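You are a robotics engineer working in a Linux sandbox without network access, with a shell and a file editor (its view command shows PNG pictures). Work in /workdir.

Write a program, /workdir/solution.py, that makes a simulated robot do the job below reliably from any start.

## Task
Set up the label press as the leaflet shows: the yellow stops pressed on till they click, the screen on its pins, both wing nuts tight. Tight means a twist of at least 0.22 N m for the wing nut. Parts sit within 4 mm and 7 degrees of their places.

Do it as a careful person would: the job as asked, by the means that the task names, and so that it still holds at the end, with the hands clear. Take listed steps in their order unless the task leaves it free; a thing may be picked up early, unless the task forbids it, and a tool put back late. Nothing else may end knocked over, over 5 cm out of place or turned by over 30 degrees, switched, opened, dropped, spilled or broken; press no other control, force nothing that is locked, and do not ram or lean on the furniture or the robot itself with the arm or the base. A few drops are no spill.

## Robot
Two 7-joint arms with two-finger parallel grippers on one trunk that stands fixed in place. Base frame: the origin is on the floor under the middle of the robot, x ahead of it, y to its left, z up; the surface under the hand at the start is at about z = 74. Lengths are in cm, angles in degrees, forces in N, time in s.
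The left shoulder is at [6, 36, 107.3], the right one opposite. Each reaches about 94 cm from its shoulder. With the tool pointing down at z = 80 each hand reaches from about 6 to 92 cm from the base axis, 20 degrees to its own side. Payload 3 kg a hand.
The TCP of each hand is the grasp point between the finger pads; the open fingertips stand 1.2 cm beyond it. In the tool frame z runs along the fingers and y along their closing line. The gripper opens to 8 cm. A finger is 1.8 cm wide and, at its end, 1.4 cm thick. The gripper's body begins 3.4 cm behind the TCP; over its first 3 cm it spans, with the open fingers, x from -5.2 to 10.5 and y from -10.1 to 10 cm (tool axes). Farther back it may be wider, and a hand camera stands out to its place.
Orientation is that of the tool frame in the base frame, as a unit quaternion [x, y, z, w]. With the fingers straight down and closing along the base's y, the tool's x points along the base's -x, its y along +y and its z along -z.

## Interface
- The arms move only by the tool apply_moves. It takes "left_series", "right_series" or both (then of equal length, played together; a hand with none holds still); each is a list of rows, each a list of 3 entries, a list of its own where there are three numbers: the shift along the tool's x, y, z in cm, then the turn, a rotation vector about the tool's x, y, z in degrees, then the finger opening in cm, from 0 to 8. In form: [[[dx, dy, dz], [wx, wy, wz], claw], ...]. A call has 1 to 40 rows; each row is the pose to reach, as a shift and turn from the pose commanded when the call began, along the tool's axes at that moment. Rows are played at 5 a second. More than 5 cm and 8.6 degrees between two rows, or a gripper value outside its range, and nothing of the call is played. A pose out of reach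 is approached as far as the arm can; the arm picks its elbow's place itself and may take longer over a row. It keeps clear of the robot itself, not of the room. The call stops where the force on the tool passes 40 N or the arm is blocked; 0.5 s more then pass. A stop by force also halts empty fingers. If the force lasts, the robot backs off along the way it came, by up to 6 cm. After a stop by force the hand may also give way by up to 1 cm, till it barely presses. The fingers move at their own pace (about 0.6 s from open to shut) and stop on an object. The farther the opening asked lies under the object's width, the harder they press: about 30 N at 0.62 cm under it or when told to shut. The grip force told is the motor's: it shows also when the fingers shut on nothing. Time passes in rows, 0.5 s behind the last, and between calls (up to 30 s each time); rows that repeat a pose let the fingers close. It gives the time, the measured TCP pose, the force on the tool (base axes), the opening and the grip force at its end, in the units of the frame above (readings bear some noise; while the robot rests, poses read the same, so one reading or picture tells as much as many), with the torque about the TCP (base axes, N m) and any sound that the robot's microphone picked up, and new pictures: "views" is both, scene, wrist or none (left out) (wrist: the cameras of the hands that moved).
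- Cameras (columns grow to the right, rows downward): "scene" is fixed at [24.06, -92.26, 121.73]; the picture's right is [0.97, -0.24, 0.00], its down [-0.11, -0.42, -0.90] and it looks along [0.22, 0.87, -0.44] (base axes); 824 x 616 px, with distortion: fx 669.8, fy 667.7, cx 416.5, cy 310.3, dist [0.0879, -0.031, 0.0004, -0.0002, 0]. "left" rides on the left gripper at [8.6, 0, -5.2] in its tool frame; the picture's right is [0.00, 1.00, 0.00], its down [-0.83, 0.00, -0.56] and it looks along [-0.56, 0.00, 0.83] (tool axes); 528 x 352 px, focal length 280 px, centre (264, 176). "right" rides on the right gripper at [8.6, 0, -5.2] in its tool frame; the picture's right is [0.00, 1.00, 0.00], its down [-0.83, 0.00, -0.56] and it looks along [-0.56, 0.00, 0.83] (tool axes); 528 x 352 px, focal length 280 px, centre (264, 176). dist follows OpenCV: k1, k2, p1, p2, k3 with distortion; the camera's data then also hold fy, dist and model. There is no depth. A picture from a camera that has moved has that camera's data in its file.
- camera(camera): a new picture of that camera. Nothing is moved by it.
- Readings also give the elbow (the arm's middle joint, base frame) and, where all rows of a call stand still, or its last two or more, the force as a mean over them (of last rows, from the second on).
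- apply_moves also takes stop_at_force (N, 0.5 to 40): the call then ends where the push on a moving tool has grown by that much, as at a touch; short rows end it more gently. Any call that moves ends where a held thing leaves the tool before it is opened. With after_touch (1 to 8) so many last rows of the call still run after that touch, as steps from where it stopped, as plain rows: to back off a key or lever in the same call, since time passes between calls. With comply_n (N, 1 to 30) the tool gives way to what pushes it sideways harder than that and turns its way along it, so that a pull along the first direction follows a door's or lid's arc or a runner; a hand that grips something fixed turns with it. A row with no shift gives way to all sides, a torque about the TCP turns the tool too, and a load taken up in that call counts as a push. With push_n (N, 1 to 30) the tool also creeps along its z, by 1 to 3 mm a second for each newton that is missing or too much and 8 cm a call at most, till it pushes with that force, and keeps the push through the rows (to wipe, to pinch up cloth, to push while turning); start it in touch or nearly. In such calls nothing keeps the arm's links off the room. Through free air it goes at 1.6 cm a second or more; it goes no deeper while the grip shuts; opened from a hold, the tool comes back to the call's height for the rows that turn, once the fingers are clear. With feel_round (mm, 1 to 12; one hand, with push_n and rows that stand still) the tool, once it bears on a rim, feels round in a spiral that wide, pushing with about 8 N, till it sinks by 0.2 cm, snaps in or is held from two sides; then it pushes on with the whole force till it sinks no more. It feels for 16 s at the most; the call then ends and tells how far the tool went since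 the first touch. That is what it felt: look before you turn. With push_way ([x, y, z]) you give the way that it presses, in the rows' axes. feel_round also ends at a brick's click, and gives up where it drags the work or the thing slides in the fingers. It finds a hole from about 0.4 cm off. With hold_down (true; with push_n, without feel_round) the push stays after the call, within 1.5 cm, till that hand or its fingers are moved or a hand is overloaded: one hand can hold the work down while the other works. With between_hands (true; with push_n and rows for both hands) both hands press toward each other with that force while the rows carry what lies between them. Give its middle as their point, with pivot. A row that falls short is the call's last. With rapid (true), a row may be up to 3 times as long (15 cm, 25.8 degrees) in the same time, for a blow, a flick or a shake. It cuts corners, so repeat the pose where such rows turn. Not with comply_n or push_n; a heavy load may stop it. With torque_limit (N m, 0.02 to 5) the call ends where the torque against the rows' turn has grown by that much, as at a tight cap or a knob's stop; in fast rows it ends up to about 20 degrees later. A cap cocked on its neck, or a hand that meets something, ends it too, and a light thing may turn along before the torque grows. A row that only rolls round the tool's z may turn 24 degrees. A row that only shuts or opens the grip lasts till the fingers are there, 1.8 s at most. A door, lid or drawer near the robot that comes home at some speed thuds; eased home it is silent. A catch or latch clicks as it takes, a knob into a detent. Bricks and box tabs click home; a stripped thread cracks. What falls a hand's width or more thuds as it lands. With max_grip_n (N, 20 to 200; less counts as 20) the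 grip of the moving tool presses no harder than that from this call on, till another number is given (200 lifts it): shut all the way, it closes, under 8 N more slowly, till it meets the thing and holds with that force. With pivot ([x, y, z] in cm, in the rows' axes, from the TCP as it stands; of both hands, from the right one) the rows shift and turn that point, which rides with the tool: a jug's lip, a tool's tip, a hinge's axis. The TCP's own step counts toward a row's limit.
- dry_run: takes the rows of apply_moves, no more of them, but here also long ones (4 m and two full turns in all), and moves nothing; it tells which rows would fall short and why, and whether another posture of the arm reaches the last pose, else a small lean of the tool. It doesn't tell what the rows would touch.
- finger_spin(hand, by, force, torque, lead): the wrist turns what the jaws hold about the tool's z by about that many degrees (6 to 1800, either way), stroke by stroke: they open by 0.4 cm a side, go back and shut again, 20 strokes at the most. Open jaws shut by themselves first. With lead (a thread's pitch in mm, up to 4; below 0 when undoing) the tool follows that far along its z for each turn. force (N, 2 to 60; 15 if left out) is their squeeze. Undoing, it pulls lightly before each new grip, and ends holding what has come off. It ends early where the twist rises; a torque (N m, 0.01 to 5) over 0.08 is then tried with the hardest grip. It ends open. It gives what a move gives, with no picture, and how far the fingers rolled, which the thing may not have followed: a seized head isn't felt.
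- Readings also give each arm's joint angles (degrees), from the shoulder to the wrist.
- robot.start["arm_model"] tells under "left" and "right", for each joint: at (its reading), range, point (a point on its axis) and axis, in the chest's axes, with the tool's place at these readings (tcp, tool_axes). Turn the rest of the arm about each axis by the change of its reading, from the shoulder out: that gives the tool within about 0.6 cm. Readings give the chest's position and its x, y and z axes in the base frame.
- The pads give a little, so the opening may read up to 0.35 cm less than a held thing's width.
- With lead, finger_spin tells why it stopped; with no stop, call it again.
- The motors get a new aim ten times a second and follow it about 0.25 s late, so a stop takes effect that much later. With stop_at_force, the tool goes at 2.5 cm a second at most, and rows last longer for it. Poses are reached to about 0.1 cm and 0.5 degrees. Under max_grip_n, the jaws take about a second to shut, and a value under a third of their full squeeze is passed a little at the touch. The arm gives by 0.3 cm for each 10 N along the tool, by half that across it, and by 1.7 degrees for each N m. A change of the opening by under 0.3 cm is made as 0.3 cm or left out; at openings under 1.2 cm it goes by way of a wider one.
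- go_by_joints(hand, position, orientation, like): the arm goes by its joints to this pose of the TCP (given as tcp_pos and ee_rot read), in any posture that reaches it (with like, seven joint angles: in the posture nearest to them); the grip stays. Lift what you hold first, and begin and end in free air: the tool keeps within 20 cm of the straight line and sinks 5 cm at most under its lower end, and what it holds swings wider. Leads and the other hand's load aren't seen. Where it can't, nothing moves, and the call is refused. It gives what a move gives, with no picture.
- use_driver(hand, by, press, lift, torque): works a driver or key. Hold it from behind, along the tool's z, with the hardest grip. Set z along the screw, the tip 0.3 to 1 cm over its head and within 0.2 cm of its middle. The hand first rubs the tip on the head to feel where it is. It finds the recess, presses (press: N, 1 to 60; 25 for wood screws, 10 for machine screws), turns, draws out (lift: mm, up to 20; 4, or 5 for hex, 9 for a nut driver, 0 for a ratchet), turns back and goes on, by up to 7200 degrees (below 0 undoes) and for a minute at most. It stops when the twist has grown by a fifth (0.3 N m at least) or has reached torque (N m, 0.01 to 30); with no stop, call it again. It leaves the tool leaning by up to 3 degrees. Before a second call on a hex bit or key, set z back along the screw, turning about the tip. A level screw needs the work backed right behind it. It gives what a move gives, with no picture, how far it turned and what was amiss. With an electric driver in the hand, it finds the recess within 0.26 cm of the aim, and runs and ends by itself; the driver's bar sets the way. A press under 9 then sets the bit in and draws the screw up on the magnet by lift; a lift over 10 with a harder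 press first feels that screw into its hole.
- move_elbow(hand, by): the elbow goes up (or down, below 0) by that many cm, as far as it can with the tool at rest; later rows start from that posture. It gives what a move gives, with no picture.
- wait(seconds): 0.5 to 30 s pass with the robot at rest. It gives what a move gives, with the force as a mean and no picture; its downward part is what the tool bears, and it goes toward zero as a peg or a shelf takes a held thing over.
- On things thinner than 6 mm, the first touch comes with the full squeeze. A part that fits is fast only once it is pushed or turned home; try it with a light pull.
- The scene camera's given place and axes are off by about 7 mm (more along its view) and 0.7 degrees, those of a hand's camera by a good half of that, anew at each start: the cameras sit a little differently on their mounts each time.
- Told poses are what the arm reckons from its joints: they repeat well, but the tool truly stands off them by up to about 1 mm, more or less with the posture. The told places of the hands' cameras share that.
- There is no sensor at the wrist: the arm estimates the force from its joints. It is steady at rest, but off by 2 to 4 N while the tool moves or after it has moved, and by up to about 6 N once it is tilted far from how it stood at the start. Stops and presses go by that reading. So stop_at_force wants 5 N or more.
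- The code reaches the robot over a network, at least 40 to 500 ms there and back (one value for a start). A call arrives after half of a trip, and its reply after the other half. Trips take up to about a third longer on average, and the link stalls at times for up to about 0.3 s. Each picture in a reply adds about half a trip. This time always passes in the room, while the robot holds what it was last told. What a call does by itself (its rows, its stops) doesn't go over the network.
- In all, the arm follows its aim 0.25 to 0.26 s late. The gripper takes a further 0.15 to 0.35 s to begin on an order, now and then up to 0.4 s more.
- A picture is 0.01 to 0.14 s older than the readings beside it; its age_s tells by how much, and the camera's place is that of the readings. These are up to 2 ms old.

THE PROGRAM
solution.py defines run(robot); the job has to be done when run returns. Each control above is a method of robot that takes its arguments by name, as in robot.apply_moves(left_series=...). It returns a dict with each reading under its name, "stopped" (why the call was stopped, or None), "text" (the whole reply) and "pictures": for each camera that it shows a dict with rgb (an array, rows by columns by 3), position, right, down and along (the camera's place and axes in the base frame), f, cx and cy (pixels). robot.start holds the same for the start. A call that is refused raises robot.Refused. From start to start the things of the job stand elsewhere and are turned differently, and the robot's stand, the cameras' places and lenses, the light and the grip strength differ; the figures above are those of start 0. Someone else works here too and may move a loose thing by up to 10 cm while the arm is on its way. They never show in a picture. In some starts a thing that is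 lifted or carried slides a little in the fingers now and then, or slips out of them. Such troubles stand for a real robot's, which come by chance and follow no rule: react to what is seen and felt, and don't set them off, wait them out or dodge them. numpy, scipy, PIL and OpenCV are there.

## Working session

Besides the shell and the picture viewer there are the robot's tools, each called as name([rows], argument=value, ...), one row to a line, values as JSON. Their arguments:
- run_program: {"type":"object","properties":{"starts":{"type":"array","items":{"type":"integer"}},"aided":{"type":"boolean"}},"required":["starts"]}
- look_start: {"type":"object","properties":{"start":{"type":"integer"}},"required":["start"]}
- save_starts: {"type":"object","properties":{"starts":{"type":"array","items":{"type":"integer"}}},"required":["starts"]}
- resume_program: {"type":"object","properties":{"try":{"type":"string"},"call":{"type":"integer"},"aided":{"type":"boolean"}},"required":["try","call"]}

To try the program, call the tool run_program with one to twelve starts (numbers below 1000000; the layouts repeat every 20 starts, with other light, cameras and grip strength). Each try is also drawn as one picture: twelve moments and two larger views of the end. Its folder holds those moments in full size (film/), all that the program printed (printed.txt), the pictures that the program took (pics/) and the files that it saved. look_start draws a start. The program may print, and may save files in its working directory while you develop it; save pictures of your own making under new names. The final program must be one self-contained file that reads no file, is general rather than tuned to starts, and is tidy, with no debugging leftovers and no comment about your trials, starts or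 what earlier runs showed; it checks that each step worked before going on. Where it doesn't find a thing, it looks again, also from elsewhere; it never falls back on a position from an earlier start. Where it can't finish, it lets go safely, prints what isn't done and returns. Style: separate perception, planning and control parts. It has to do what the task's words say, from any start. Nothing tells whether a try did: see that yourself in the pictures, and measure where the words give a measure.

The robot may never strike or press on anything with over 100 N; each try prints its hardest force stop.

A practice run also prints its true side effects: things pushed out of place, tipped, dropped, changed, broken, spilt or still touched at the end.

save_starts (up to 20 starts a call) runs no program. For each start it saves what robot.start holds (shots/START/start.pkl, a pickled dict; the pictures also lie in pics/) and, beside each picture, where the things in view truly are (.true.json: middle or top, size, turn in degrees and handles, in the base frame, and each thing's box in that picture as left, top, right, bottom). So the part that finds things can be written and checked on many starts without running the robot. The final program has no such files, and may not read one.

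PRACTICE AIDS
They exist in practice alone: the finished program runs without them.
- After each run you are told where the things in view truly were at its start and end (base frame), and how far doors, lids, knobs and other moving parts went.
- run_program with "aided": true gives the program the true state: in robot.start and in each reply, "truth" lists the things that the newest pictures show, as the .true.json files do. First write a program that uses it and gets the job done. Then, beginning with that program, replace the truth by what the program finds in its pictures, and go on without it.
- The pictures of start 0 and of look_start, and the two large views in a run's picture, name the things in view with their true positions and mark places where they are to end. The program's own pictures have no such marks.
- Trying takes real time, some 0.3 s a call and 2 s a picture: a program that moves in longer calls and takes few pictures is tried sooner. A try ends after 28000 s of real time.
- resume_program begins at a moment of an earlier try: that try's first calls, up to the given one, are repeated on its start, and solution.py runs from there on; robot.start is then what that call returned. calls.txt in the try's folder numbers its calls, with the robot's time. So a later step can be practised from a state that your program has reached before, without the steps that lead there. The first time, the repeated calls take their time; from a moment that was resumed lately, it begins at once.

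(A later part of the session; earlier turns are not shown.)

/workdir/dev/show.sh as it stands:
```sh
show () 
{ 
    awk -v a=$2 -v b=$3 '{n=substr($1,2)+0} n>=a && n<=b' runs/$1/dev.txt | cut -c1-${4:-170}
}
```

```bash
cd /workdir && . dev/show.sh; show runs/033_start40 250 330 170 | head -80; cat dev/harness.py
```

```text
import pickle as _pk, io as _io, os as _os, time as _time
np.set_printoptions(precision=2,suppress=True,linewidth=170)
_NAMED={k:v for k,v in list(globals().items()) if isinstance(v,(Kind,Shape)) or isinstance(v,type) and v.__module__==Arm.__module__}
_NAMED.update({f'seat{i}':s for i,s in enumerate(SEATS)})
_IDS={id(v):k for k,v in _NAMED.items()}
class _Rob:
    def __init__(s,r): s._r=r; s.start=r.start; s.Refused=r.Refused; s.n=0; s.cap=1300; s.truth={}; s.last=r.start
    def __getattr__(s,k):
        f=getattr(s._r,k)
        def g(**kw):
            s.n+=1
            if s.n>s.cap: raise KeyboardInterrupt('call cap')
            d=f(**kw); s.last=d if 'left_tcp_pos' in d else s.last; t=d.get('truth')
            if t: s.truth=t if isinstance(t,list) else t.get('things',[])
            if k=='move_elbow': log('elbow',np.array(d[kw['hand']+'_joint angles']).round())
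            if d.get('stopped') and 'as much as was asked' not in d['stopped'] or d.get('heard'): log('  !',k,str(d.get('stopped'))[:130],d.get('heard',''))
            return d
        return g
_LOG=open('dev.txt','w')
def log(*a): print(f'[{ROB.n}]',*a,file=_LOG,flush=True)
def _flat(o,memo):
    if id(o) in _IDS: return ('N',_IDS[id(o)])
    if isinstance(o,_Rob): return ('R',)
    if isinstance(o,(list,tuple)): return ('L' if isinstance(o,list) else 'T',[_flat(x,memo) for x in o])
    if isinstance(o,dict): return ('D',[(_flat(k,memo),_flat(v,memo)) for k,v in o.items() if k not in('pictures','contrast','masks','rays','weight','finger_cover') ])
    if id(type(o)) in _IDS:
        if id(o) in memo: return ('M',id(o))
        memo[id(o)]=o; return ('O',id(o),_IDS[id(type(o))],_flat(o.__dict__,memo))
    return ('V',o)
def _build(f,memo):
    k=f[0]
    if k=='N': return _NAMED[f[1]]
    if k=='R': return ROB
    if k=='L': return [_build(x,memo) for x in f[1]]
    if k=='T': return tuple(_build(x,memo) for x in f[1])
    if k=='D': return {_build(a,memo):_build(b,memo) for a,b in f[1]}
    if k=='M': return memo[f[1]]
    if k=='O': o=memo[f[1]]=object.__new__(_NAMED[f[2]]); o.__dict__.update(_build(f[3],memo)); return o
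    return f[1]
def checkpoint(place,step):
    _pk.dump((step,ROB.n,_flat(place,{})),open(f'state_{ROB.n}.pkl','wb')); log('== checkpoint step',step)
def restore(path):
    step,ROB.n,f=_pk.load(open(path,'rb')); p=_build(f,{})
    for a in p.arms: a.kinematics.low[4:6],a.kinematics.high[4]=(-100,-4),100
    return p,step
def truth_of(th):
    c=[t for t in ROB.truth if th.kind.name.split()[-1] in t['name'] and 'centre' in t]
    return min(c,key=lambda t:np.linalg.norm(th.middle-t['centre'])) if c else None
def trace(cls,name,after):
    f=getattr(cls,name) if cls else globals()[name]
    def g(*a,**k):
        try: r=f(*a,**k)
        except Setback as e: log(name,'SETBACK',e); raise
        except Exception: import traceback; log('SETBACK CRASH',traceback.format_exc()); raise
        t=after(r,*a,**k)
        if t is not None: log(name,*t)
        return r
    setattr(cls,name,g) if cls else globals().__setitem__(name,g)
def _tool(T): y,l=split_turn(T); return f'{T[:3,3].round(1)} yaw {y:.0f} pitch {l[1]:.0f}'
trace(None,'next_transfer',lambda r,*a,**k:('NONE',) if r is None else (r.thing.kind.name,'DRAG'*r.dragged,'TOUCH' if r.take.grip is None else 'ROUGH'*r.take.grip.rough,r.take.arm.side,_tool(r.take.tool),f'c{r.take.cost:.0f} ->',_tool(r.give.tool),f'c{r.give.cost:.0f}','FINAL'*r.final))
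def _F(s): return np.array(ROB.last[s.side+'_ft_force'])
trace(Arm,'lower',lambda r,s,g,f,*a,**k:None if k.get('slow')==0 and abs(r)<.15 else (f,f'short {r:.2f}','miss',s.measured[:2,3]-g[:2,3],'F',_F(s)))
trace(Arm,'set_opening',lambda r,s,o,**k:None if o>0 else (round(float(o),2),'gap',s.gap,'grip',ROB.last.get(s.side+'_gripper_force')))
trace(Workplace,'recheck',lambda r,s,th,v:(th.kind.name,f'q {th.quality:.2f} cert {th.certainty:.1f}',th.middle,(truth_of(th) or {}).get('centre')))
trace(Fitter,'take',lambda r,s,th,h:('in hand off nominal',carry(s.load.pose,th.kind.shape.middle)-carry(inverse(h.grip.pose),th.kind.shape.middle)))
for _n in('mount','set_down','finish','put_away'): trace(Fitter,_n,lambda *a,**k:None)
trace(Fitter,'insert',lambda r,*a,**k:None if r else ('MISSED',))
trace(Workplace,'look_near',lambda r,s,k,a:(k.name,a,r,[t.middle for t in s.scene.loose(k)]))
trace(Workplace,'overlook',lambda r,s:())
trace(None,'has_slid',lambda r,*a:('SLID',) if r else None)
trace(Fitter,'enter',lambda r,*a:None if np.allclose(r,np.eye(4)) else ('FELT',r[:2,3]))
trace(Workplace,'confirm',lambda r,s,p:(r,'VETO'*(not r),[(round(x[4][1],2),(x[4][0]-x[3])[:2,3]) for x in _FITS]))
trace(Workplace,'adjust',lambda r,s,a:(a.side,pose_error(a.camera.correction)))
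trace(Wrench,'engage',lambda r,s:(r,'MISSED'*(not r)))
trace(Wrench,'stroke',lambda r,s,*a:(r,s.arm.joints.round()) if r else None)
trace(Wrench,'tighten',lambda r,s:())
trace(Arm,'cramped',lambda r,s:('UNWIND',s.side,_tool(s.pose),s.joints.round(),s.kinematics.postures([s.measured])[0][0].round()) if r else None)
def start(robot):
    global ROB
    ROB=_Rob(robot); return ROB
def _travel(f):
    def g(s,poses):
        try: return f(s,poses)
        except Setback:
            log(ROB.last['text'][:300].replace('\n',' ')); log(s.side,'FELL SHORT at',_tool(s.measured),'goal',_tool(poses[-1]),len(poses),'joints',s.joints.round(),s.kinematics.postures([s.measured])[0][0].round()); raise
    return g
Arm.travel=_travel(Arm.travel)
_FITS=[]
def _keep(r,views,shape,pose,ways,blockers=(),*a,**k):
    if _KEEP[0]: _FITS.append((ROB.n,_IDS[id(shape)],[(v.picture,v.opening,v.camera.correction,v.camera.bias,[(_IDS[id(s)],p) for s,p in v.load]) for v in views],pose,r,[(_IDS[id(s)],p) for s,p in blockers]))
_KEEP=[0]
trace(None,'fit_pose',_keep)
def keep_fits(cls,name):
    f=getattr(cls,name)
    def g(*a,**k):
        _KEEP[0]+=1
        try: return f(*a,**k)
        finally:
            _KEEP[0]-=1
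            if not _KEEP[0]:
                with open('fits.pkl','ab') as o:
                    for x in _FITS: _pk.dump(x,o)
                _FITS.clear()
    setattr(cls,name,g)
keep_fits(Workplace,'confirm'); keep_fits(Fitter,'take'); keep_fits(Fitter,'mount')
for _n in('advance','recover'): trace(Fitter,_n,lambda *a,**k:None)awk: fatal: cannot open file `runs/runs/033_start40/dev.txt' for reading: No such file or directory
```

```bash
cd /workdir && cat src/20_kit.py src/22_kinds.py src/24_seats.py; cat /tmp/v.py
```

```text
# ======================================================================================
# The hand and the kit
# ======================================================================================

TABLE = 74.0
DOWN = turn(y=180)
MOUNT = shift(8.62, 0, -5.25) @ turn(y=-34.3) @ turn(z=90)
SIDEWAYS = turn(x=90)
FINGERTIP = 1.2


def fingers(opening, margin=0.0):
    """Both fingers in the tool frame."""
    solids = []
    for frame in (turn(z=90) @ SIDEWAYS, turn(z=-90) @ SIDEWAYS):
        inner = opening / 2 - margin
        outer = opening / 2 + 1.4 + margin
        tip = [(inner, -0.8), (outer, -0.8), (outer, FINGERTIP + margin), (inner, FINGERTIP + margin)]
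        shank = [(inner + 0.9, -4.2), (outer + 1.25, -4.2), (outer + 0.05, -0.6), (inner + 0.3, -0.6)]
        solids += [Prism(tip, -0.9 - margin, 0.9 + margin, frame), Prism(shank, -1.05 - margin, 1.05 + margin, frame)]
    return Shape(solids)


HAND = Shape([box((-2.0, 2.0), (-10.2, 10.2), (-12.5, -3.45)), box((-5.2, -2.0), (-1.6, 1.6), (-8.3, -4.55)),
              Prism([(7.5, -6.35), (9.3, -8.4), (11.2, -7.0), (9.7, -4.95)], -1.35, 1.35, SIDEWAYS),
              Prism([(2.0, -10.5), (8.5, -7.8), (8.1, -6.8), (2.0, -9.3)], -0.6, 0.6, SIDEWAYS)])
WRIST = Shape([Cylinder(0, 0, 3.4, -11.2, -9), Cylinder(0, 0, 4.7, -30, -11.2), box((-2, 2), (-10, 10), (-16, -12.5))])


# The press's frame lies on the table under the platen's middle; x points to the hinge.
BOARD_TOP, LEDGE_TOP, RAIL_TOP, TAIL_TOP = 1.5, 3.8, 5.8, 4.6
PIN_TOP, LEDGE_PIN_TOP, STUD_TOP, POST_TOP, RING_TOP, SLOT_TOP = 2.6, 5.0, 7.3, 8.0, 2.7, 4.0
STOP_PINS = [(3.0, 3.7), (-3.0, 3.7), (-5.3, 0.0)]
PLATEN_PINS = [(2.5, 0.0), (-2.5, 0.0)]
REST_PINS = [(-8.0, 5.0), (-8.0, -5.0)]
LEDGE_PINS = [(8.0, 3.5), (8.0, -3.5)]
STUDS = [(10.0, 5.0), (10.0, -5.0)]
POST, RING, SLOT = (16.6, 0.0), (-1.0, 12.0), (-1.0, -12.5)
CHAMFER = 0.14

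PRESS = Shape(
    [box((-10.46, 14.76), (-15.4, 15.4), (0, BOARD_TOP)),
     box((9.07, 13.97), (-8.19, 8.19), (3.3, RAIL_TOP - 0.06)),
     box((7.0, 9.07), (-8.19, 8.19), (3.33, LEDGE_TOP - 0.03)),
     box((13.97, 18.95), (-2.37, 2.37), (4.1, TAIL_TOP)),
     box((-6.37, 4.37), (-14.08, -10.92), (BOARD_TOP, SLOT_TOP - 0.06)),
     box((-5.6, 3.6), (-12.93, -12.07), (BOARD_TOP, SLOT_TOP - 0.06)),
     Cylinder(*RING, 2.93, BOARD_TOP, RING_TOP - 0.05),
     Cylinder(*POST, 0.39, TAIL_TOP, POST_TOP - CHAMFER)]
    + [box((12.0, 14.54), (8.56 * side, 9.85 * side), (BOARD_TOP, 5.46)) for side in (1, -1)]
    + [Cylinder(*pin, 0.33, BOARD_TOP, PIN_TOP - CHAMFER) for pin in STOP_PINS + PLATEN_PINS + REST_PINS]
    + [Cylinder(*pin, 0.28, LEDGE_TOP, LEDGE_PIN_TOP - CHAMFER) for pin in LEDGE_PINS]
    + [Cylinder(*stud, 0.29, RAIL_TOP, STUD_TOP - CHAMFER) for stud in STUDS],
    [(*RING, RING_TOP - 0.05, 2.58)] + [(x, y, BOARD_TOP, 0.4) for x in (-9.3, 13.6) for y in (-14.32, 14.32)],
    0.8, [box((-5.6, 3.6), (-12.93, -12.07), (BOARD_TOP, 9)), Cylinder(*RING, 2.58, BOARD_TOP, 9)])


# A part's frame lies under its middle as it stands when fitted.
STOP = Shape([Cylinder(0, 0, 0.68, 0, 2.17, (0, 0.11))], [(0, 0, 0, 0.36)], 0.2)
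PLATEN = Shape([box((-4.5, 4.5), (-2.9, 2.9), (0, 2))], [(*pin, 2, 0.4) for pin in PLATEN_PINS], 0.5)
REST = Shape([Cylinder(0, 0, 1.09, 0, 2.3, (0.12, 0.16))], [(0, 0, 2.3, 0.43)])
SCREEN = Shape([box((7 * side, 9 * side), (-7.5, 7.5), (0, 2)) for side in (1, -1)]
               + [box((-7, 7), (5.5 * side, 7.5 * side), (0, 2)) for side in (1, -1)]
               + [box((-7, 7), (-5.5, 5.5), (0, 0.05))], [(*pin, 2, 0.38) for pin in LEDGE_PINS], 0.7)
BAR = Shape([box((-2.4, 2.4), (-7, 7), (0, 0.6))], [(0, y, 0.6, 0.38) for _, y in STUDS], 0.5)
WASHER = Shape([Cylinder(0, 0, 1.09, 0, 0.22)], [(0, 0, 0.22, 0.38)], 0.2)
WING = [(0.7, 0.32), (1.2, 0.38), (1.97, 1.15), (1.92, 1.9), (1.6, 2.1), (1.25, 1.98), (0.7, 1.15)]
NUT = Shape([Cylinder(0, 0, 0.75, 0, 1.18)] + [Prism(WING, -0.18, 0.18, turn(z=yaw) @ SIDEWAYS) for yaw in (90, -90)],
            [(0, 0, z, 0.32) for z in (0, 1.18)], 0.2)
WEIGHT = Shape([Cylinder(0, 0, 2.2, 0, 1.2)], [(0, 0, 1.2, 0.5)])
POT = Shape([Cylinder(0, 0, 2.5, 0, 4.7), Cylinder(0, 0, 2.6, 4.7, 5.65)])
SQUEEGEE = Shape([box((-4.5, 4.5), (-0.9, 0.9), (2.4, 6.05)), box((-4.5, 4.5), (-0.35, 0.35), (0, 2.4))], spacing=0.5)

# Things that are only in the way.
TRAY_TOP = 1.2
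TRAY = Shape([box((-12.8, 12.8), (-2.4, 2.4), (0, 0.25))]
             + [box((-13, 13), (1.12 * side, 1.88 * side), (0.25, TRAY_TOP)) for side in (1, -1)], spacing=0.7)
BLOCK = Shape([box((-5.4, 5.4), (-2.8, 2.8), (0, 0.3)), box((-5.4, 5.4), (-1.6, 1.6), (0.3, 3.05)),
               box((-4.6, 4.6), (-0.43, 0.43), (0.3, 3.05))], spacing=0.5, hollows=[box((-4.6, 4.6), (-0.43, 0.43), (0, 9))])
LEAFLET = Shape([Prism([(0, 0), (0.4, 0), (14.4, 26.3), (14.0, 26.5)], -21, 21, SIDEWAYS), box((0.4, 19.3), (-21, 21), (0, 0.1))],
                spacing=1.5)


# ---- How each kind of thing looks, rests and can be held ----

@dataclass
class Patch:
    """A level face of one colour, at some height over the thing's support. A halo round it lacks that colour."""
    colour: str
    height: float
    polygon: np.ndarray
    halo: float = 0.0


@dataclass
class Stance:
    """A way of resting: the thing's pose over a spot on its support, its look from above, and the span of headings to try."""
    pose: np.ndarray
    patches: list
    span: float
    steady: bool = True


@dataclass
class Grip:
    """The tool's pose in the thing's frame, and the width between the fingers."""
    pose: np.ndarray
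    width: float
    cost: float = 0.0
    rough: bool = False


@dataclass(eq=False)
class Kind:
    """Twins are the turns about its axis that leave a thing the same. Only its holes tell it from its reverse.

    Rock is how far it can roll to either side where it lies. Let go at a lean within its tipping, it falls onto its base,
    and within its toppling onto its side.
    """
    name: str
    shape: Shape
    colour: str
    stances: list
    twins: int = 1
    grips: list = field(default_factory=list)
    count: int = 1
    supports: tuple = (0.0,)
    reverse: np.ndarray = None
    rock: float = 0.0
    tipping: float = 5.0
    toppling: float = 0.0

    def __post_init__(self):
        self.turns = np.array([turn(z=360 * step / self.twins) for step in range(self.twins)])
        outline, grips = self.shape.outline(np.zeros(3))[:, :3], []
        for grip in self.grips:
            known = any(np.abs(self.turns @ other.pose - grip.pose).max((1, 2)).min() < 1e-3 for other in grips)
            if not known and HAND.distance(carry(inverse(grip.pose), outline)).min() > 0.3:
                grips.append(grip)
        self.grips, self.skin = grips, self.shape.skin(max(0.2, self.shape.radius / 20))

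    def spin(self, pose):
        """How far the heading of a thing at this pose may be mistaken; 0 if it has none."""
        return 0.0 if self.twins > 2 and abs(pose[2, 2]) > 0.9 else min(12.0, 30 / self.shape.radius)


def slab(length, width):
    return rectangle((-length / 2, length / 2), (-width / 2, width / 2))


def upright(patches, span, steady=True):
    return Stance(np.eye(4), patches, span, steady)


def tipped(shape, rotation, patches, span, steady=True):
    corners = carry(rotation, shape.corners)
    middle = (corners.min(0) + corners.max(0)) / 2
    return Stance(shift(-middle[0], -middle[1], -corners[:, 2].min()) @ rotation, patches, span, steady)


def grip_along(point, width, axis, back, cost):
    """The fingers close along the axis at this point; the hand lies toward back."""
    pose = shift(*point)
    pose[:3, :3] = np.c_[np.cross(axis, -back), axis, -back]
    return Grip(pose, width, cost)


def straight(points, width, axis=ACROSS, back=UP, cost=0.0):
    return [grip_along(point, width, side * axis, back, cost) for point in points for side in (1, -1)]


def leaning(grips):
    """These grips, and each with the hand leaning either way for places that are hard to reach."""
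    tip = shift(z=FINGERTIP)
    return grips + [Grip(grip.pose @ shift(z=-0.3) @ tip @ turn(y=angle) @ inverse(tip), grip.width, grip.cost + 8)
                    for grip in grips for angle in (20, -20)]


def slanted(shape, point, width, axis, ups):
    """Grips that serve two stances, a quarter turn apart, with the hand leaning either way."""
    grips = []
    for (first, second), (angle, heights) in itertools.product(itertools.permutations(ups), [(52, (1.58, 1.8)), (58, (1.8, 1.62))]):
        lifts = [max(0, height - ((point - shape.corners) @ up).max()) * up for up, height in zip((first, second), heights)]
        back = np.cos(np.radians(angle)) * first + np.sin(np.radians(angle)) * second
        side = np.sign(np.cross(axis, -back) @ first)
        grips.append(grip_along(point + sum(lifts), width, side * axis, back, 3.0))
    return grips


def barrel_grips(shape, width, length, height, ends, winged=False):
    """Grips on a thing that stands on one of its ends or lies on its side. The tips of lying wings are only taken from straight above."""
    middle, lying = shape.middle, max(0, FINGERTIP + 0.12 - np.abs(shape.corners[:, 0]).max())
    grips = straight([(lying, 0, height)], width, back=AHEAD)
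    grips = (grips if winged else leaning(grips)) + leaning(straight([(lying, 0, length / 2)], length, UP, AHEAD, 3))
    grips += straight([(lying, 0, height + 0.7 * end) for end in ends], width, back=AHEAD, cost=6)
    grips += straight([(lying, aside, length / 2) for aside in (0.45, -0.45)], length, UP, AHEAD, 8)
    for end in ends:
        grips += leaning(straight([middle + 0.85 * end * UP], width, back=end * UP))
        grips += straight([middle + 1.5 * end * UP], width, back=end * UP, cost=5)
    return grips


LYING, ON_WINGS, UPSIDE_DOWN = turn(y=90), turn(y=122), turn(y=180)
NUT_OUTLINE = np.array([(-1.05, 0.75), (-0.7, 1.15), (0.1, 1.95), (0.9, 1.9), (1.0, 1.3), (0.1, 0.7)])
NUT_OUTLINE = np.vstack([NUT_OUTLINE, NUT_OUTLINE[::-1] * (1, -1)])
STOP_END = [Patch("yellow", height, circle(0.62, 16), 0.9) for height in (0.3, 2.0)]
SCREEN_FRAME = np.vstack([slab(18, 15), slab(18, 15)[:1], slab(14, 11)[:1], slab(14, 11)[::-1]])

STOPS = Kind("yellow stop", STOP, "yellow",
             [upright(STOP_END, 0), tipped(STOP, LYING, [Patch("yellow", 0.75, slab(2.15, 1.25), 0.9)], 180),
              tipped(STOP, UPSIDE_DOWN, STOP_END, 0, steady=False)],
             24, barrel_grips(STOP, 1.35, 2.17, 1.08, (1, -1)) + slanted(STOP, 1.08 * UP, 1.35, ACROSS, [AHEAD, UP])
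             + slanted(STOP, 1.08 * UP, 1.35, ACROSS, [AHEAD, -UP]), 3, reverse=shift(z=2.17) @ UPSIDE_DOWN, toppling=5.0)
PLATENS = Kind("platen", PLATEN, "pale", [upright([Patch("pale", 2, slab(9, 5.8), 2), Patch("other", 0, slab(9, 5.8), 2)], 180)],
               2, leaning(straight([(0, 0, 1.9)], 5.8) + straight([(2.5, 0, 1.9), (-2.5, 0, 1.9)], 5.8, cost=6)))
RESTS = Kind("rubber rest", REST, "dark",
             [upright([Patch("dark", height, circle(1.08, 16), 1.2) for height in (0.1, 2.27)], 0),
              tipped(REST, LYING, [Patch("dark", 1.2, slab(2.3, 2.1), 1.2)], 180)],
             24, barrel_grips(REST, 2.18, 2.27, 1.13, (1,)) + slanted(REST, 1.13 * UP, 2.18, ACROSS, [AHEAD, UP]), 2)
SCREENS = Kind("screen", SCREEN, "other", [upright([Patch("green", 0, slab(12, 9), 2), Patch("wood", 2, SCREEN_FRAME, 2)], 180)],
               1, straight([(0, 6.5, 1.9), (0, -6.5, 1.9)], 2.0) + straight([(-8, 0, 1.9), (8, 0, 1.9)], 2.0, AHEAD, cost=12),
               reverse=turn(z=180))
BARS = Kind("clamp bar", BAR, "pale", [upright([Patch("pale", 0.6, slab(4.8, 14), 2)], 180)],
            2, [grip for aside in (0, 2.5, -2.5, 5, -5) for grip in straight([(0, aside, FINGERTIP + 0.12)], 4.8, AHEAD, cost=2 * abs(aside))],
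            supports=(TRAY_TOP, 0.0))
WASHERS = Kind("washer", WASHER, "pale", [upright([Patch("pale", 0.22, circle(1.08, 16), 0.9)], 0)],
               4, straight([(0, 0, FINGERTIP + 0.04)], 2.18), 2, supports=(TRAY_TOP, 0.0))
NUTS = Kind("wing nut", NUT, "brass",
            [upright([Patch("brass", 1.3, slab(0.9, 3.8), 0.9)], 180), tipped(NUT, LYING, [Patch("brass", 0.85, NUT_OUTLINE, 0.8)], 360),
             tipped(NUT, ON_WINGS, [Patch("brass", 0.8, NUT_OUTLINE, 0.8)], 360, steady=False),
             tipped(NUT, UPSIDE_DOWN, [Patch("brass", 0.8, slab(0.9, 3.8), 0.9), Patch("brass", 2.1, circle(0.75, 16))], 180, steady=False)],
            2, barrel_grips(NUT, 3.95, 1.5, 1.5, (1,), winged=True) + straight([(0.5, 0, 0.45)], 3.95, back=-UP, cost=4)
            + straight([1.5 * UP + ON_WINGS[2, :3]], 3.95, back=ON_WINGS[2, :3], cost=4),
            2, rock=17.0, tipping=32.0, toppling=43.0)
WEIGHTS = Kind("counterweight", WEIGHT, "dark", [upright([Patch("dark", height, circle(2.2, 24), 1.5) for height in (0.1, 1.2)], 0)],
               24, leaning(straight([(0, 0, FINGERTIP + 0.2)], 4.4)), 2)
POTS = Kind("ink pot", POT, "other",
            [upright([Patch("red", 5.65, circle(2.6, 24), 1.5), Patch("other", 0, circle(2.4, 24))], 0),
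             tipped(POT, LYING, [Patch("red", 4.2, rectangle((1.8, 2.9), (-2, 2)), 1.5), Patch("other", 3, slab(5.6, 5), 1.5)], 360)],
            24, leaning(straight([(0, 0, 5.4)], 5.2) + straight([(0, 0, 3.0)], 5.0, back=AHEAD))
            + slanted(POT, np.array([0.2, 0, 4.15]), 5.2, ACROSS, [AHEAD, UP]))
SQUEEGEES = Kind(
    "squeegee", SQUEEGEE, "other",
    [upright([Patch("wood", 5.9, slab(9, 1.7), 2), Patch("wood", 3, slab(9, 1.7), 2)], 180, steady=False),
     tipped(SQUEEGEE, SIDEWAYS, [Patch("wood", 1.7, rectangle((-4.5, 4.5), (-3, 0.6)), 1.5),
                                 Patch("green", 1.2, rectangle((-4.5, 4.5), (0.7, 3)), 1.5)], 360),
     tipped(SQUEEGEE, LYING, [Patch("wood", 9, rectangle((-0.6, 3), (-0.9, 0.9)), 1.5),
                              Patch("green", 9, rectangle((-3, -0.7), (-0.35, 0.35)), 1.0)], 360)],
    2, leaning(straight([(0, 0, 5.4)], 1.8)) + straight([(x, 0.45, 3.02) for x in (0, 2.5, -2.5)], 6.05, UP, ACROSS)
    + straight([(3.5, 0, 4.2)], 1.8, ACROSS, AHEAD)
    + slanted(SQUEEGEE, np.array([2.6, 0, 4.3]), 1.8, ACROSS, [UP, AHEAD])
    + [grip for side in (1, -1) for grip in slanted(SQUEEGEE, np.array([2.2, 0, 3.02]), 6.05, UP, [side * ACROSS, AHEAD])])

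PRESSES = Kind("press", PRESS, "other", [upright([Patch("red", RAIL_TOP, rectangle((8.5, 14), (-8.2, 8.2))),
                                                  Patch("wood", BOARD_TOP, rectangle((-10.4, 6), (-15.4, 15.4)), 2)], 120)])
LEAFLETS = Kind("leaflet", LEAFLET, "other", [upright([Patch("other", 0, rectangle((0, 2), (-21, 21))),
                                                       Patch("table", 0, rectangle((-2, 0), (-21, 21)))]
                                                      + [Patch("other", 0, rectangle((0, 1.5), (15 * side, 21 * side)), 3)
                                                         for side in (1, -1)], 90)])
TRAYS = Kind("tray", TRAY, "other", [upright([Patch("other", 0.8, slab(26, 4.6), 1.5)], 180)])
BLOCKS = Kind("slotted block", BLOCK, "wood", [upright([Patch("wood", 0.3, slab(10.8, 5.6), 1.5), Patch("wood", 3, slab(10.8, 3.2))], 180)])


# ---- Where the parts go, in the leaflet's order ----

@dataclass
class Seat:
    """A part's pose on the press. Over the last stretch of its way down it is guided by a pin or a wall."""
    kind: Kind
    pose: np.ndarray
    guided: float


BAR_TOP = RAIL_TOP + 0.6
WASHER_TOP = BAR_TOP + 0.22
SEATS = (
    [Seat(STOPS, shift(*pin, BOARD_TOP), PIN_TOP - BOARD_TOP) for pin in STOP_PINS]
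    + [Seat(PLATENS, shift(0.02, -0.02, BOARD_TOP), STOP.corners[:, 2].max())]
    + [Seat(RESTS, shift(*pin, BOARD_TOP), PIN_TOP - BOARD_TOP) for pin in REST_PINS]
    + [Seat(SCREENS, shift(-0.05, 0, LEDGE_TOP), RAIL_TOP - LEDGE_TOP), Seat(BARS, shift(STUDS[0][0], 0, RAIL_TOP), STUD_TOP - RAIL_TOP)]
    + [Seat(WASHERS, shift(*stud, BAR_TOP), STUD_TOP - BAR_TOP) for stud in STUDS]
    + [Seat(NUTS, shift(*stud, WASHER_TOP), STUD_TOP - WASHER_TOP) for stud in STUDS]
    + [Seat(WEIGHTS, shift(*POST, height), POST_TOP - height) for height in (TAIL_TOP, TAIL_TOP + 1.2)]
    + [Seat(POTS, shift(*RING, BOARD_TOP), RING_TOP - BOARD_TOP), Seat(SQUEEGEES, shift(*SLOT, BOARD_TOP), SLOT_TOP - BOARD_TOP)])
exec(open('/workdir/dev/lib.py').read())
place,_=restore('/workdir/runs/033_start40/state_54.pkl'); sc=place.scene
th=[t for t in sc.loose(STOPS) if t.middle[0]>50][0]; print(th.pose.round(2),sc.press[:3,3],[(t.kind.name,t.pose[:2,3].round(1),round(heading(t.pose[:,0]))) for t in sc.things if t.kind in(LEAFLETS,TRAYS,POTS)], [c.corners[:,:2].min(0) for c,_ in sc.clutter])
D=Dragger(sc,place.arms,th); tip=shift(z=FINGERTIP)
ax=heading(th.pose[:,2]); ax=wrap(ax,180)
for pitch in (22,30,35,40,45,50,55):
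  o=[]
  for sgn in (1,-1):
    best=(-9,)
    for dy,along in itertools.product((-30,-15,0,15),(0.5,0.8,1.1,1.4,1.7)):
        yaw=ax+dy+(0 if sgn>0 else 180)
        c=th.middle+along*np.array([np.cos(np.radians(ax)),np.sin(np.radians(ax)),0])
        T=tool_pose((c[0],c[1],TABLE+.1+.9*np.sin(np.radians(pitch))),yaw,sgn*pitch)@inverse(tip)
        pts=carry(inverse(T)@th.pose,STOPS.skin); dep=np.minimum(.9-abs(pts[:,0]),FINGERTIP-pts[:,2]); held=pts[dep>.2]
        if len(held)==0 or np.ptp(held[:,1])<1.2: continue
        g=min(D.clearance((shift(z=.15)@T)[None],finger_skin(2.0))[0]+.0,9),D.clearance(T[None],HAND_SKIN)[0],D.relief.gaps(spread_over(T[None],WRIST_SKIN))[1,0]
        best=max(best,(min(g[0]+.1,g[1]-.25),dy,along,np.round(g,2).tolist(),[round(strain(a.kinematics,D.relief,T[None])[0],0) for a in place.arms],T[:3,2].round(1).tolist()))
    print(pitch*sgn,str(best).replace("np.float64",""))
```

```bash
cd /workdir && . dev/show.sh; show 033_start40 188 330 170 | head -70; ls runs/033_start40 | head -30; ls runs/033_start40/pics | wc -l
```

```text
[190] == checkpoint step 2
[190] next_transfer yellow stop DRAG TOUCH right [60.1 -1.6 78.7] yaw -0 pitch 20 c43 -> [62.4 -0.7 78.7] yaw -0 pitch 20 c43 
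[195] advance SETBACK the yellow stop is not where it was
[199] look_near yellow stop [60.76 -3.53 74.68] True [array([58.65, -3.56, 74.68])]
[199] next_transfer yellow stop DRAG TOUCH left [60.1 -0.8 78.6] yaw -0 pitch 20 c46 -> [62.4 -1.8 78.6] yaw -0 pitch 20 c46 
[203] t: 589.0 left_tcp_pos: [61.3, -3.06, 85.9] left_ee_rot: [-0.001, 0.948, 0.275, -0.158] left_ft_force: [-0.6, -0.2, -1.0] left_ft_torque: [-0.07, 0.02, 0.01] left_fi
[203] left FELL SHORT at [61.2 -3.2 85.9] yaw 0 pitch 18 goal [61.5 -3.1 85.9] yaw 0 pitch 20 34 joints [ 40.  75.  -1.  28. -13. 112.  38.] [ 40.  75.  -2.  28. -11. 112
[203] advance SETBACK the left arm did not get through
[203] next_transfer yellow stop DRAG TOUCH right [60.1 -0.8 78.6] yaw -0 pitch 20 c46 -> [62.4 -1.8 78.6] yaw -0 pitch 20 c46 
[209] advance SETBACK the yellow stop is not where it was
[215] look_near yellow stop [60.96 -4.51 74.68] True [array([58.44, -2.7 , 74.68])]
[215] next_transfer NONE
[215] cramped UNWIND right [ 58.9 -15.9  93.6] yaw 80 pitch -8 [-19.  15.  39. 126.  -4.  39. -58.] [ 18.  12.   1. 126.  11.  39. -69.]
[242] overlook
[242] advance SETBACK no yellow stop was found where it can be taken
[242] next_transfer yellow stop DRAG TOUCH left [60.6 -5.1 78.5] yaw 0 pitch 20 c47 -> [62.4 -3.4 78.5] yaw 0 pitch 20 c47 
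[247] advance SETBACK the yellow stop is not where it was
[260] look_near yellow stop [60.15 -0.94 74.68] False []
[262] cramped UNWIND right [ 40.1 -56.  102.7] yaw -20 pitch 22 [ 33. -19. -58. 133. -17.  81.   5.] [-29. -10.  -0. 134.  -3.  78.  -8.]
[287] overlook
[287] next_transfer yellow stop   right [28.6  4.7 75.3] yaw 146 pitch 0 c11 -> [27.9  4.9 75.3] yaw 30 pitch 0 c6 
[289] recheck yellow stop q 0.49 cert 1.2 [28.14  5.05 74.68] None
[292] recheck yellow stop q 0.45 cert 2.4 [28.35  4.98 74.68] None
[295] lower 8.0 short 0.07 miss [-0.01  0.03] F [-0.1 -1.9  1.9]
[296] set_opening 0.0 gap 1.08 grip 44.5
[297] take in hand off nominal [0.19 0.05 0.02]
[299] lower 8.0 short 0.24 miss [ 0.03 -0.04] F [ 0.1 -2.5  0.7]
[302] next_transfer yellow stop   left [27.1  4.5 75.6] yaw -151 pitch 52 c4 -> [65.7 23.8 75.9] yaw -75 pitch -33 c3 
[305] recheck yellow stop q 0.36 cert 2.4 [27.7   4.74 74.68] None
[308] lower 8.0 short -0.05 miss [-0.02  0.  ] F [-1.   1.8  0.2]
[309] set_opening 0.0 gap 1.39 grip 44.0
[310] take in hand off nominal [-0.04 -0.05 -0.13]
[312] lower 8.0 short 0.07 miss [ 0.06 -0.18] F [-0.8  1.2  0.8]
[315] next_transfer yellow stop   left [65.9 22.9 75.9] yaw 75 pitch -0 c0 -> [36.6 -3.1 77.4] yaw 0 pitch 0 c2 FINAL
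[317] recheck SETBACK the yellow stop is not where it was
[317] take SETBACK the yellow stop is not where it was
[317] advance SETBACK the yellow stop is not where it was
[327] look_near yellow stop [65.85 22.92 75.09] True [array([65.23, 20.  , 74.75])]
[327] next_transfer yellow stop   left [65.5 20.3 75.8] yaw 66 pitch 35 c4 -> [64.5 34.6 75.6] yaw -27 pitch 52 c3 
[329] recheck yellow stop q 0.56 cert 0.3 [65.39 20.52 74.75] None
calls.txt
dev.txt
film
film.png
fits.pkl
pics
printed.txt
solution.py
state_131.pkl
state_190.pkl
state_54.pkl
414
```

View /workdir/start0/pics/000_scene.png

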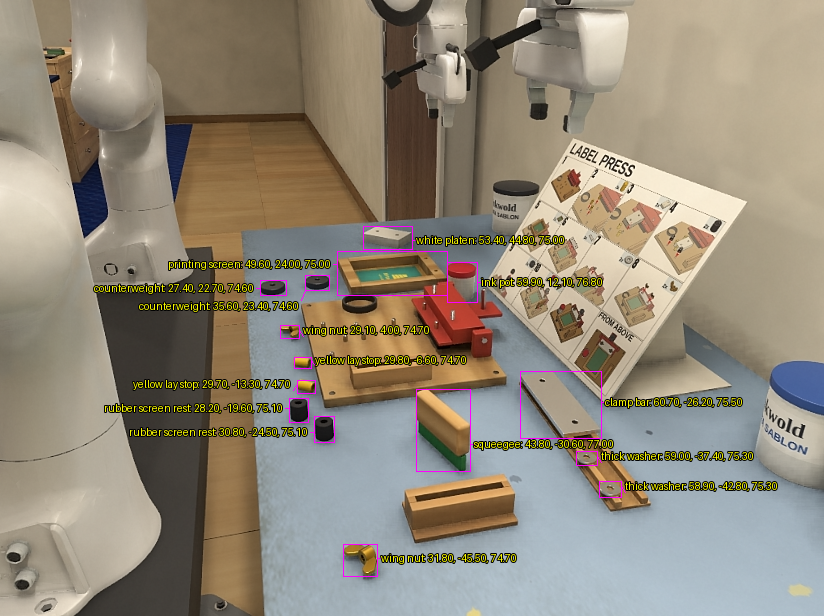

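```bash
cd /workdir && ls -d runs/*start0 runs/*start20 runs/*start40; for r in runs/*start20 runs/0[2-3]*start0; do echo == $r; grep -a "next_transfer yellow" $r/dev.txt | grep -a "\[5[6-9]\.\|\[6[0-2]\." | head -5 | cut -c1-170; done; cat src/50_control.py
```

```text
runs/003_start0
runs/004_start0
runs/005_start0
runs/006_start0
runs/007_start0
runs/008_start0
runs/010_start0
runs/011_start0
runs/025_start0
runs/029_start0
runs/030_start0
runs/032_start20
runs/033_start40
== runs/032_start20
== runs/025_start0
== runs/029_start0
== runs/030_start0
[54] next_transfer yellow stop DRAG TOUCH right [60.2 -1.3 78.7] yaw -0 pitch 20 c43 -> [62.5 -0.4 78.7] yaw -0 pitch 20 c43 

# ======================================================================================
# Control
# ======================================================================================

class Setback(Exception):
    """A step did not go as planned."""


class Lost(Setback):
    """A thing is not where it was thought to be."""

    def __init__(self, thing, around=None):
        super().__init__(f"the {thing.kind.name} is not where it was")
        self.thing, self.around = thing, thing.middle if around is None else around


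TROUBLES = Setback, ValueError, IndexError, cv2.error


class Arm:
    """One arm. It keeps track of the pose that it was last told, since all moves count from that."""

    FREE_AIR = 98.0

    def __init__(self, robot, side):
        self.robot, self.side = robot, side
        self.outward = 1 if side == "left" else -1
        self.camera = Camera()
        chest = shift(*robot.start["chest position"])
        chest[:3, :3] = np.array(robot.start["chest axes"]).T
        self.kinematics = Kinematics(robot.start["arm_model"][side], chest)
        self.skew, self.heard = np.zeros(3), ""
        self.read(robot.start)
        self.pose, self.opening = self.measured.copy(), min(8.0, self.gap)

    def read(self, reply):
        self.measured = shift(*(reply[self.side + "_tcp_pos"] + self.skew))
        self.measured[:3, :3] = Rotation.from_quat(reply[self.side + "_ee_rot"]).as_matrix()
        self.gap = reply[self.side + "_finger_gap"]
        self.joints = np.array(reply[self.side + "_joint angles"])
        self.heard += str(reply.get("heard") or "")
        return reply.get("stopped")

    def rebase(self, offset):
        """Shifts all of this arm's poses, so that both arms agree on where things are."""
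        self.camera.bias = shift(*offset) @ self.camera.bias
        self.skew, self.pose, self.measured = self.skew + offset, shift(*offset) @ self.pose, shift(*offset) @ self.measured

    def play(self, poses, **options):
        """Goes through the poses. Gives what stopped the tool, or None."""
        for first in range(0, len(poses), 40):
            part = poses[first:first + 40]
            moves = inverse(self.pose) @ part
            rows = [[move[:3, 3].tolist(), rotation_vector(move).tolist(), float(self.opening)] for move in moves]
            try:
                stopped = self.read(self.robot.apply_moves(**{self.side + "_series": rows}, **options))
            except self.robot.Refused as refusal:
                raise Setback(f"a move was refused: {refusal}")
            self.pose = part[-1]
            if stopped or not self.arrived(3.0, 10.0):
                self.pose = self.measured.copy()
                return stopped or "out of reach"
        return None

    def arrived(self, distance=0.5, angle=2.0):
        miss = pose_error(inverse(self.pose) @ self.measured)
        return np.linalg.norm(miss[:3]) < distance and np.linalg.norm(miss[3:]) < angle

    def travel(self, poses):
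        """Goes through free air. Over a long way small errors add up, and they are made good at its end."""
        stopped = self.play([part for a, b in zip([self.pose] + poses, poses) for part in path_between(a, b, None, 4.8, 8.3)])
        if not stopped and not self.arrived():
            goal = self.pose
            self.read(self.robot.wait(seconds=0.5))
            self.pose = self.measured.copy()
            stopped = self.play(path_between(self.pose, goal))
        if stopped or not self.arrived():
            self.pose = self.measured.copy()
            raise Setback(f"the {self.side} arm did not get through")

    def move(self, goal, step=4.0):
        self.travel(path_between(self.pose, goal, self.kinematics.yaw_change(self.pose, goal), step))

    def cramped(self):
        """True if the arm has drifted far from its elbow-up posture, as it does near the ends of its joints."""
        drift = np.abs(self.joints - self.kinematics.postures([self.measured])[0][0])
        return drift[2] > 36 or drift[4:].max() > 70

    def unwind(self):
        """Rises into free air and goes back to the elbow-up posture."""
        self.play(path_between(self.pose, at_height(self.pose, max(self.pose[2, 3], self.FREE_AIR))))
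        for nearest, farthest in ((50, 62), (56, 56), (46, 46)):
            pose = tool_pose(self.kinematics.within(np.r_[self.pose[:2, 3], self.FREE_AIR + 3], nearest, farthest), tool_yaw(self.pose))
            winding = self.kinematics.winding(pose)
            pose = pose @ turn(z=np.clip(winding, -90, 90) - winding)
            with suppress(self.robot.Refused):
                self.read(self.robot.go_by_joints(hand=self.side, position=(pose[:3, 3] - self.skew).tolist(),
                                                  orientation=Rotation.from_matrix(pose[:3, :3]).as_quat().tolist(),
                                                  like=self.kinematics.postures([pose])[0][0].tolist()))
                self.pose = self.measured.copy()
                return

    def set_opening(self, opening):
        self.opening = float(np.clip(opening, 0, 8))
        self.play([self.pose])

    def probe(self, poses, force):
        """Goes up or down through the poses till a touch. True if there was one."""
        stopped = self.play(poses, stop_at_force=force)
        if stopped and "row's line" in stopped:
            height = self.measured[2, 3]
            self.pose = at_height(min(poses, key=lambda pose: abs(pose[2, 3] - height)), height)
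        return bool(stopped)

    def lower(self, goal, force, slow=0.6, tries=3):
        """Comes gently down to a pose, slowly over the last stretch. Gives how far above it a touch held the tool."""
        near = shift(z=slow) @ goal
        for _ in range(tries):
            before = self.pose
            poses = path_between(before, near, step=0.45) if before[2, 3] > near[2, 3] else []
            poses += path_between(poses[-1] if poses else before, goal, step=0.1)
            touched = self.probe(poses or [goal], force)
            if not touched or self.pose[2, 3] > before[2, 3] - 0.08 or self.pose[2, 3] < goal[2, 3] + 0.3:
                break
        return self.measured[2, 3] - goal[2, 3]

    def feel_round(self):
        """Bears down on a rim and circles on it till the tool sinks in."""
        self.play([self.pose] * 3, push_n=12, feel_round=4, push_way=(-UP @ self.pose[:3, :3]).tolist())
        self.pose = self.measured.copy()

    def relax(self, lift=0.0):
        """Stops pushing."""
        self.play(path_between(self.pose, shift(z=lift) @ self.measured))

    def spin(self, axis, angle, step, **options):
        """Turns clockwise about an upright axis through a point. Gives what stopped the tool, or None."""
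        centre = shift(*axis)
        return self.play([centre @ turn(z=-part) @ inverse(centre) @ self.pose for part in spread(0, angle, step)[1:]], **options)

    def release(self, opening):
        """Lets go and draws the fingers straight up."""
        self.relax(0.07)
        self.set_opening(opening)
        self.move(shift(z=3.0) @ self.pose, step=1.0)

    def look(self):
        """A new picture. The camera's place also tells most finely where the tool stands."""
        view = View(self.robot.camera(camera=self.side)["pictures"][self.side], self.camera, self.gap)
        change = 0.5 * (view.tool[:3, 3] - self.measured[:3, 3])
        self.skew = self.skew + change
        self.measured[:3, 3] += change
        self.pose = view.tool
        return view
```

```bash
cd /workdir && grep -a "next_transfer yellow\|look_near yellow" runs/032_start20/dev.txt | head -12 | cut -c1-170; echo; grep -a "next_transfer\|look_near\|SETBACK" runs/030_start0/dev.txt | head -12 | cut -c1-170; cat runs/030_start0/printed.txt | head; python3 - <<'E'
import json,glob
for f in sorted(glob.glob('/workdir/shots/0/pics/*.true.json'))+sorted(glob.glob('/workdir/shots/20/pics/*.true.json')):
    d=json.load(open(f)); th=d if isinstance(d,list) else d.get('things')
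    print(f,[(t['name'][:12],t.get('centre')) for t in th if 'stop' in t['name']])
E
```

```text
[54] next_transfer yellow stop   right [29.1 -6.3 75.6] yaw 155 pitch 52 c18 -> [27.9 -4.1 75.9] yaw -90 pitch -33 c13 
[72] next_transfer yellow stop   left [28.  -4.7 75.9] yaw -0 pitch 0 c4 -> [44.9  0.7 77.4] yaw -45 pitch 0 c1 FINAL
[76] next_transfer yellow stop   left [ 29.  -13.   75.3] yaw 148 pitch 0 c21 -> [65.9 22.3 75.3] yaw -90 pitch 0 c6 
[81] next_transfer yellow stop   left [ 29.2 -12.9  75.3] yaw -36 pitch 0 c27 -> [65.9 23.7 75.3] yaw -90 pitch 0 c6 
[95] next_transfer yellow stop   left [66.1 23.7 75.6] yaw -94 pitch -32 c3 -> [64.8 34.5 75.9] yaw -30 pitch 53 c3 
[101] look_near yellow stop [66.08 22.97 74.68] True [array([58.55, -4.38, 74.68]), array([27.91, -4.59, 75.09]), array([67.12, 22.92, 74.68])]
[101] next_transfer yellow stop   left [67.1 22.9 75.3] yaw -91 pitch -0 c0 -> [63.9 35.  75.3] yaw -90 pitch 0 c0 
[117] next_transfer yellow stop   left [64.  35.7 75.6] yaw -88 pitch -32 c3 -> [64.8 34.5 75.9] yaw -30 pitch 53 c3 
[129] next_transfer yellow stop   left [64.1 35.  75.9] yaw -0 pitch -0 c0 -> [44.9  0.7 77.4] yaw -45 pitch 0 c1 FINAL
[148] next_transfer yellow stop   left [26.9 -5.2 75.6] yaw -150 pitch 52 c3 -> [27.  -5.6 75.6] yaw -150 pitch 52 c3 
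[160] next_transfer yellow stop   left [26.9 -5.7 75.6] yaw -150 pitch 52 c3 -> [27.  -5.5 75.6] yaw -150 pitch 52 c3 
[172] next_transfer yellow stop   left [27.  -5.5 75.6] yaw -150 pitch 52 c3 -> [27.  -5.5 75.6] yaw -150 pitch 52 c3 

[54] next_transfer yellow stop DRAG TOUCH right [60.2 -1.3 78.7] yaw -0 pitch 20 c43 -> [62.5 -0.4 78.7] yaw -0 pitch 20 c43 
[71] look_near yellow stop [60.93 -3.25 74.68] False []
[96] next_transfer yellow stop   left [ 29.1 -12.8  75.3] yaw -35 pitch -0 c21 -> [66.  23.8 75.3] yaw -90 pitch 0 c6 
[113] next_transfer yellow stop   left [65.9 23.9 75.6] yaw -90 pitch -32 c3 -> [64.8 34.7 75.9] yaw -30 pitch 53 c3 
[126] next_transfer yellow stop   left [64.2 35.  75.9] yaw -0 pitch -0 c0 -> [45.   0.8 77.4] yaw -45 pitch 0 c1 FINAL
/workdir/shots/0/pics/000_left.true.json [('yellow lay s', [58.6, -4.4, 74.7]), ('yellow lay s', [29.7, -13.3, 74.7]), ('yellow lay s', [29.8, -6.6, 74.7])]
/workdir/shots/0/pics/000_right.true.json [('yellow lay s', [58.6, -4.4, 74.7]), ('yellow lay s', [29.7, -13.3, 74.7]), ('yellow lay s', [29.8, -6.6, 74.7])]
/workdir/shots/0/pics/000_scene.true.json [('yellow lay s', [58.6, -4.4, 74.7]), ('yellow lay s', [29.7, -13.3, 74.7]), ('yellow lay s', [29.8, -6.6, 74.7])]
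```

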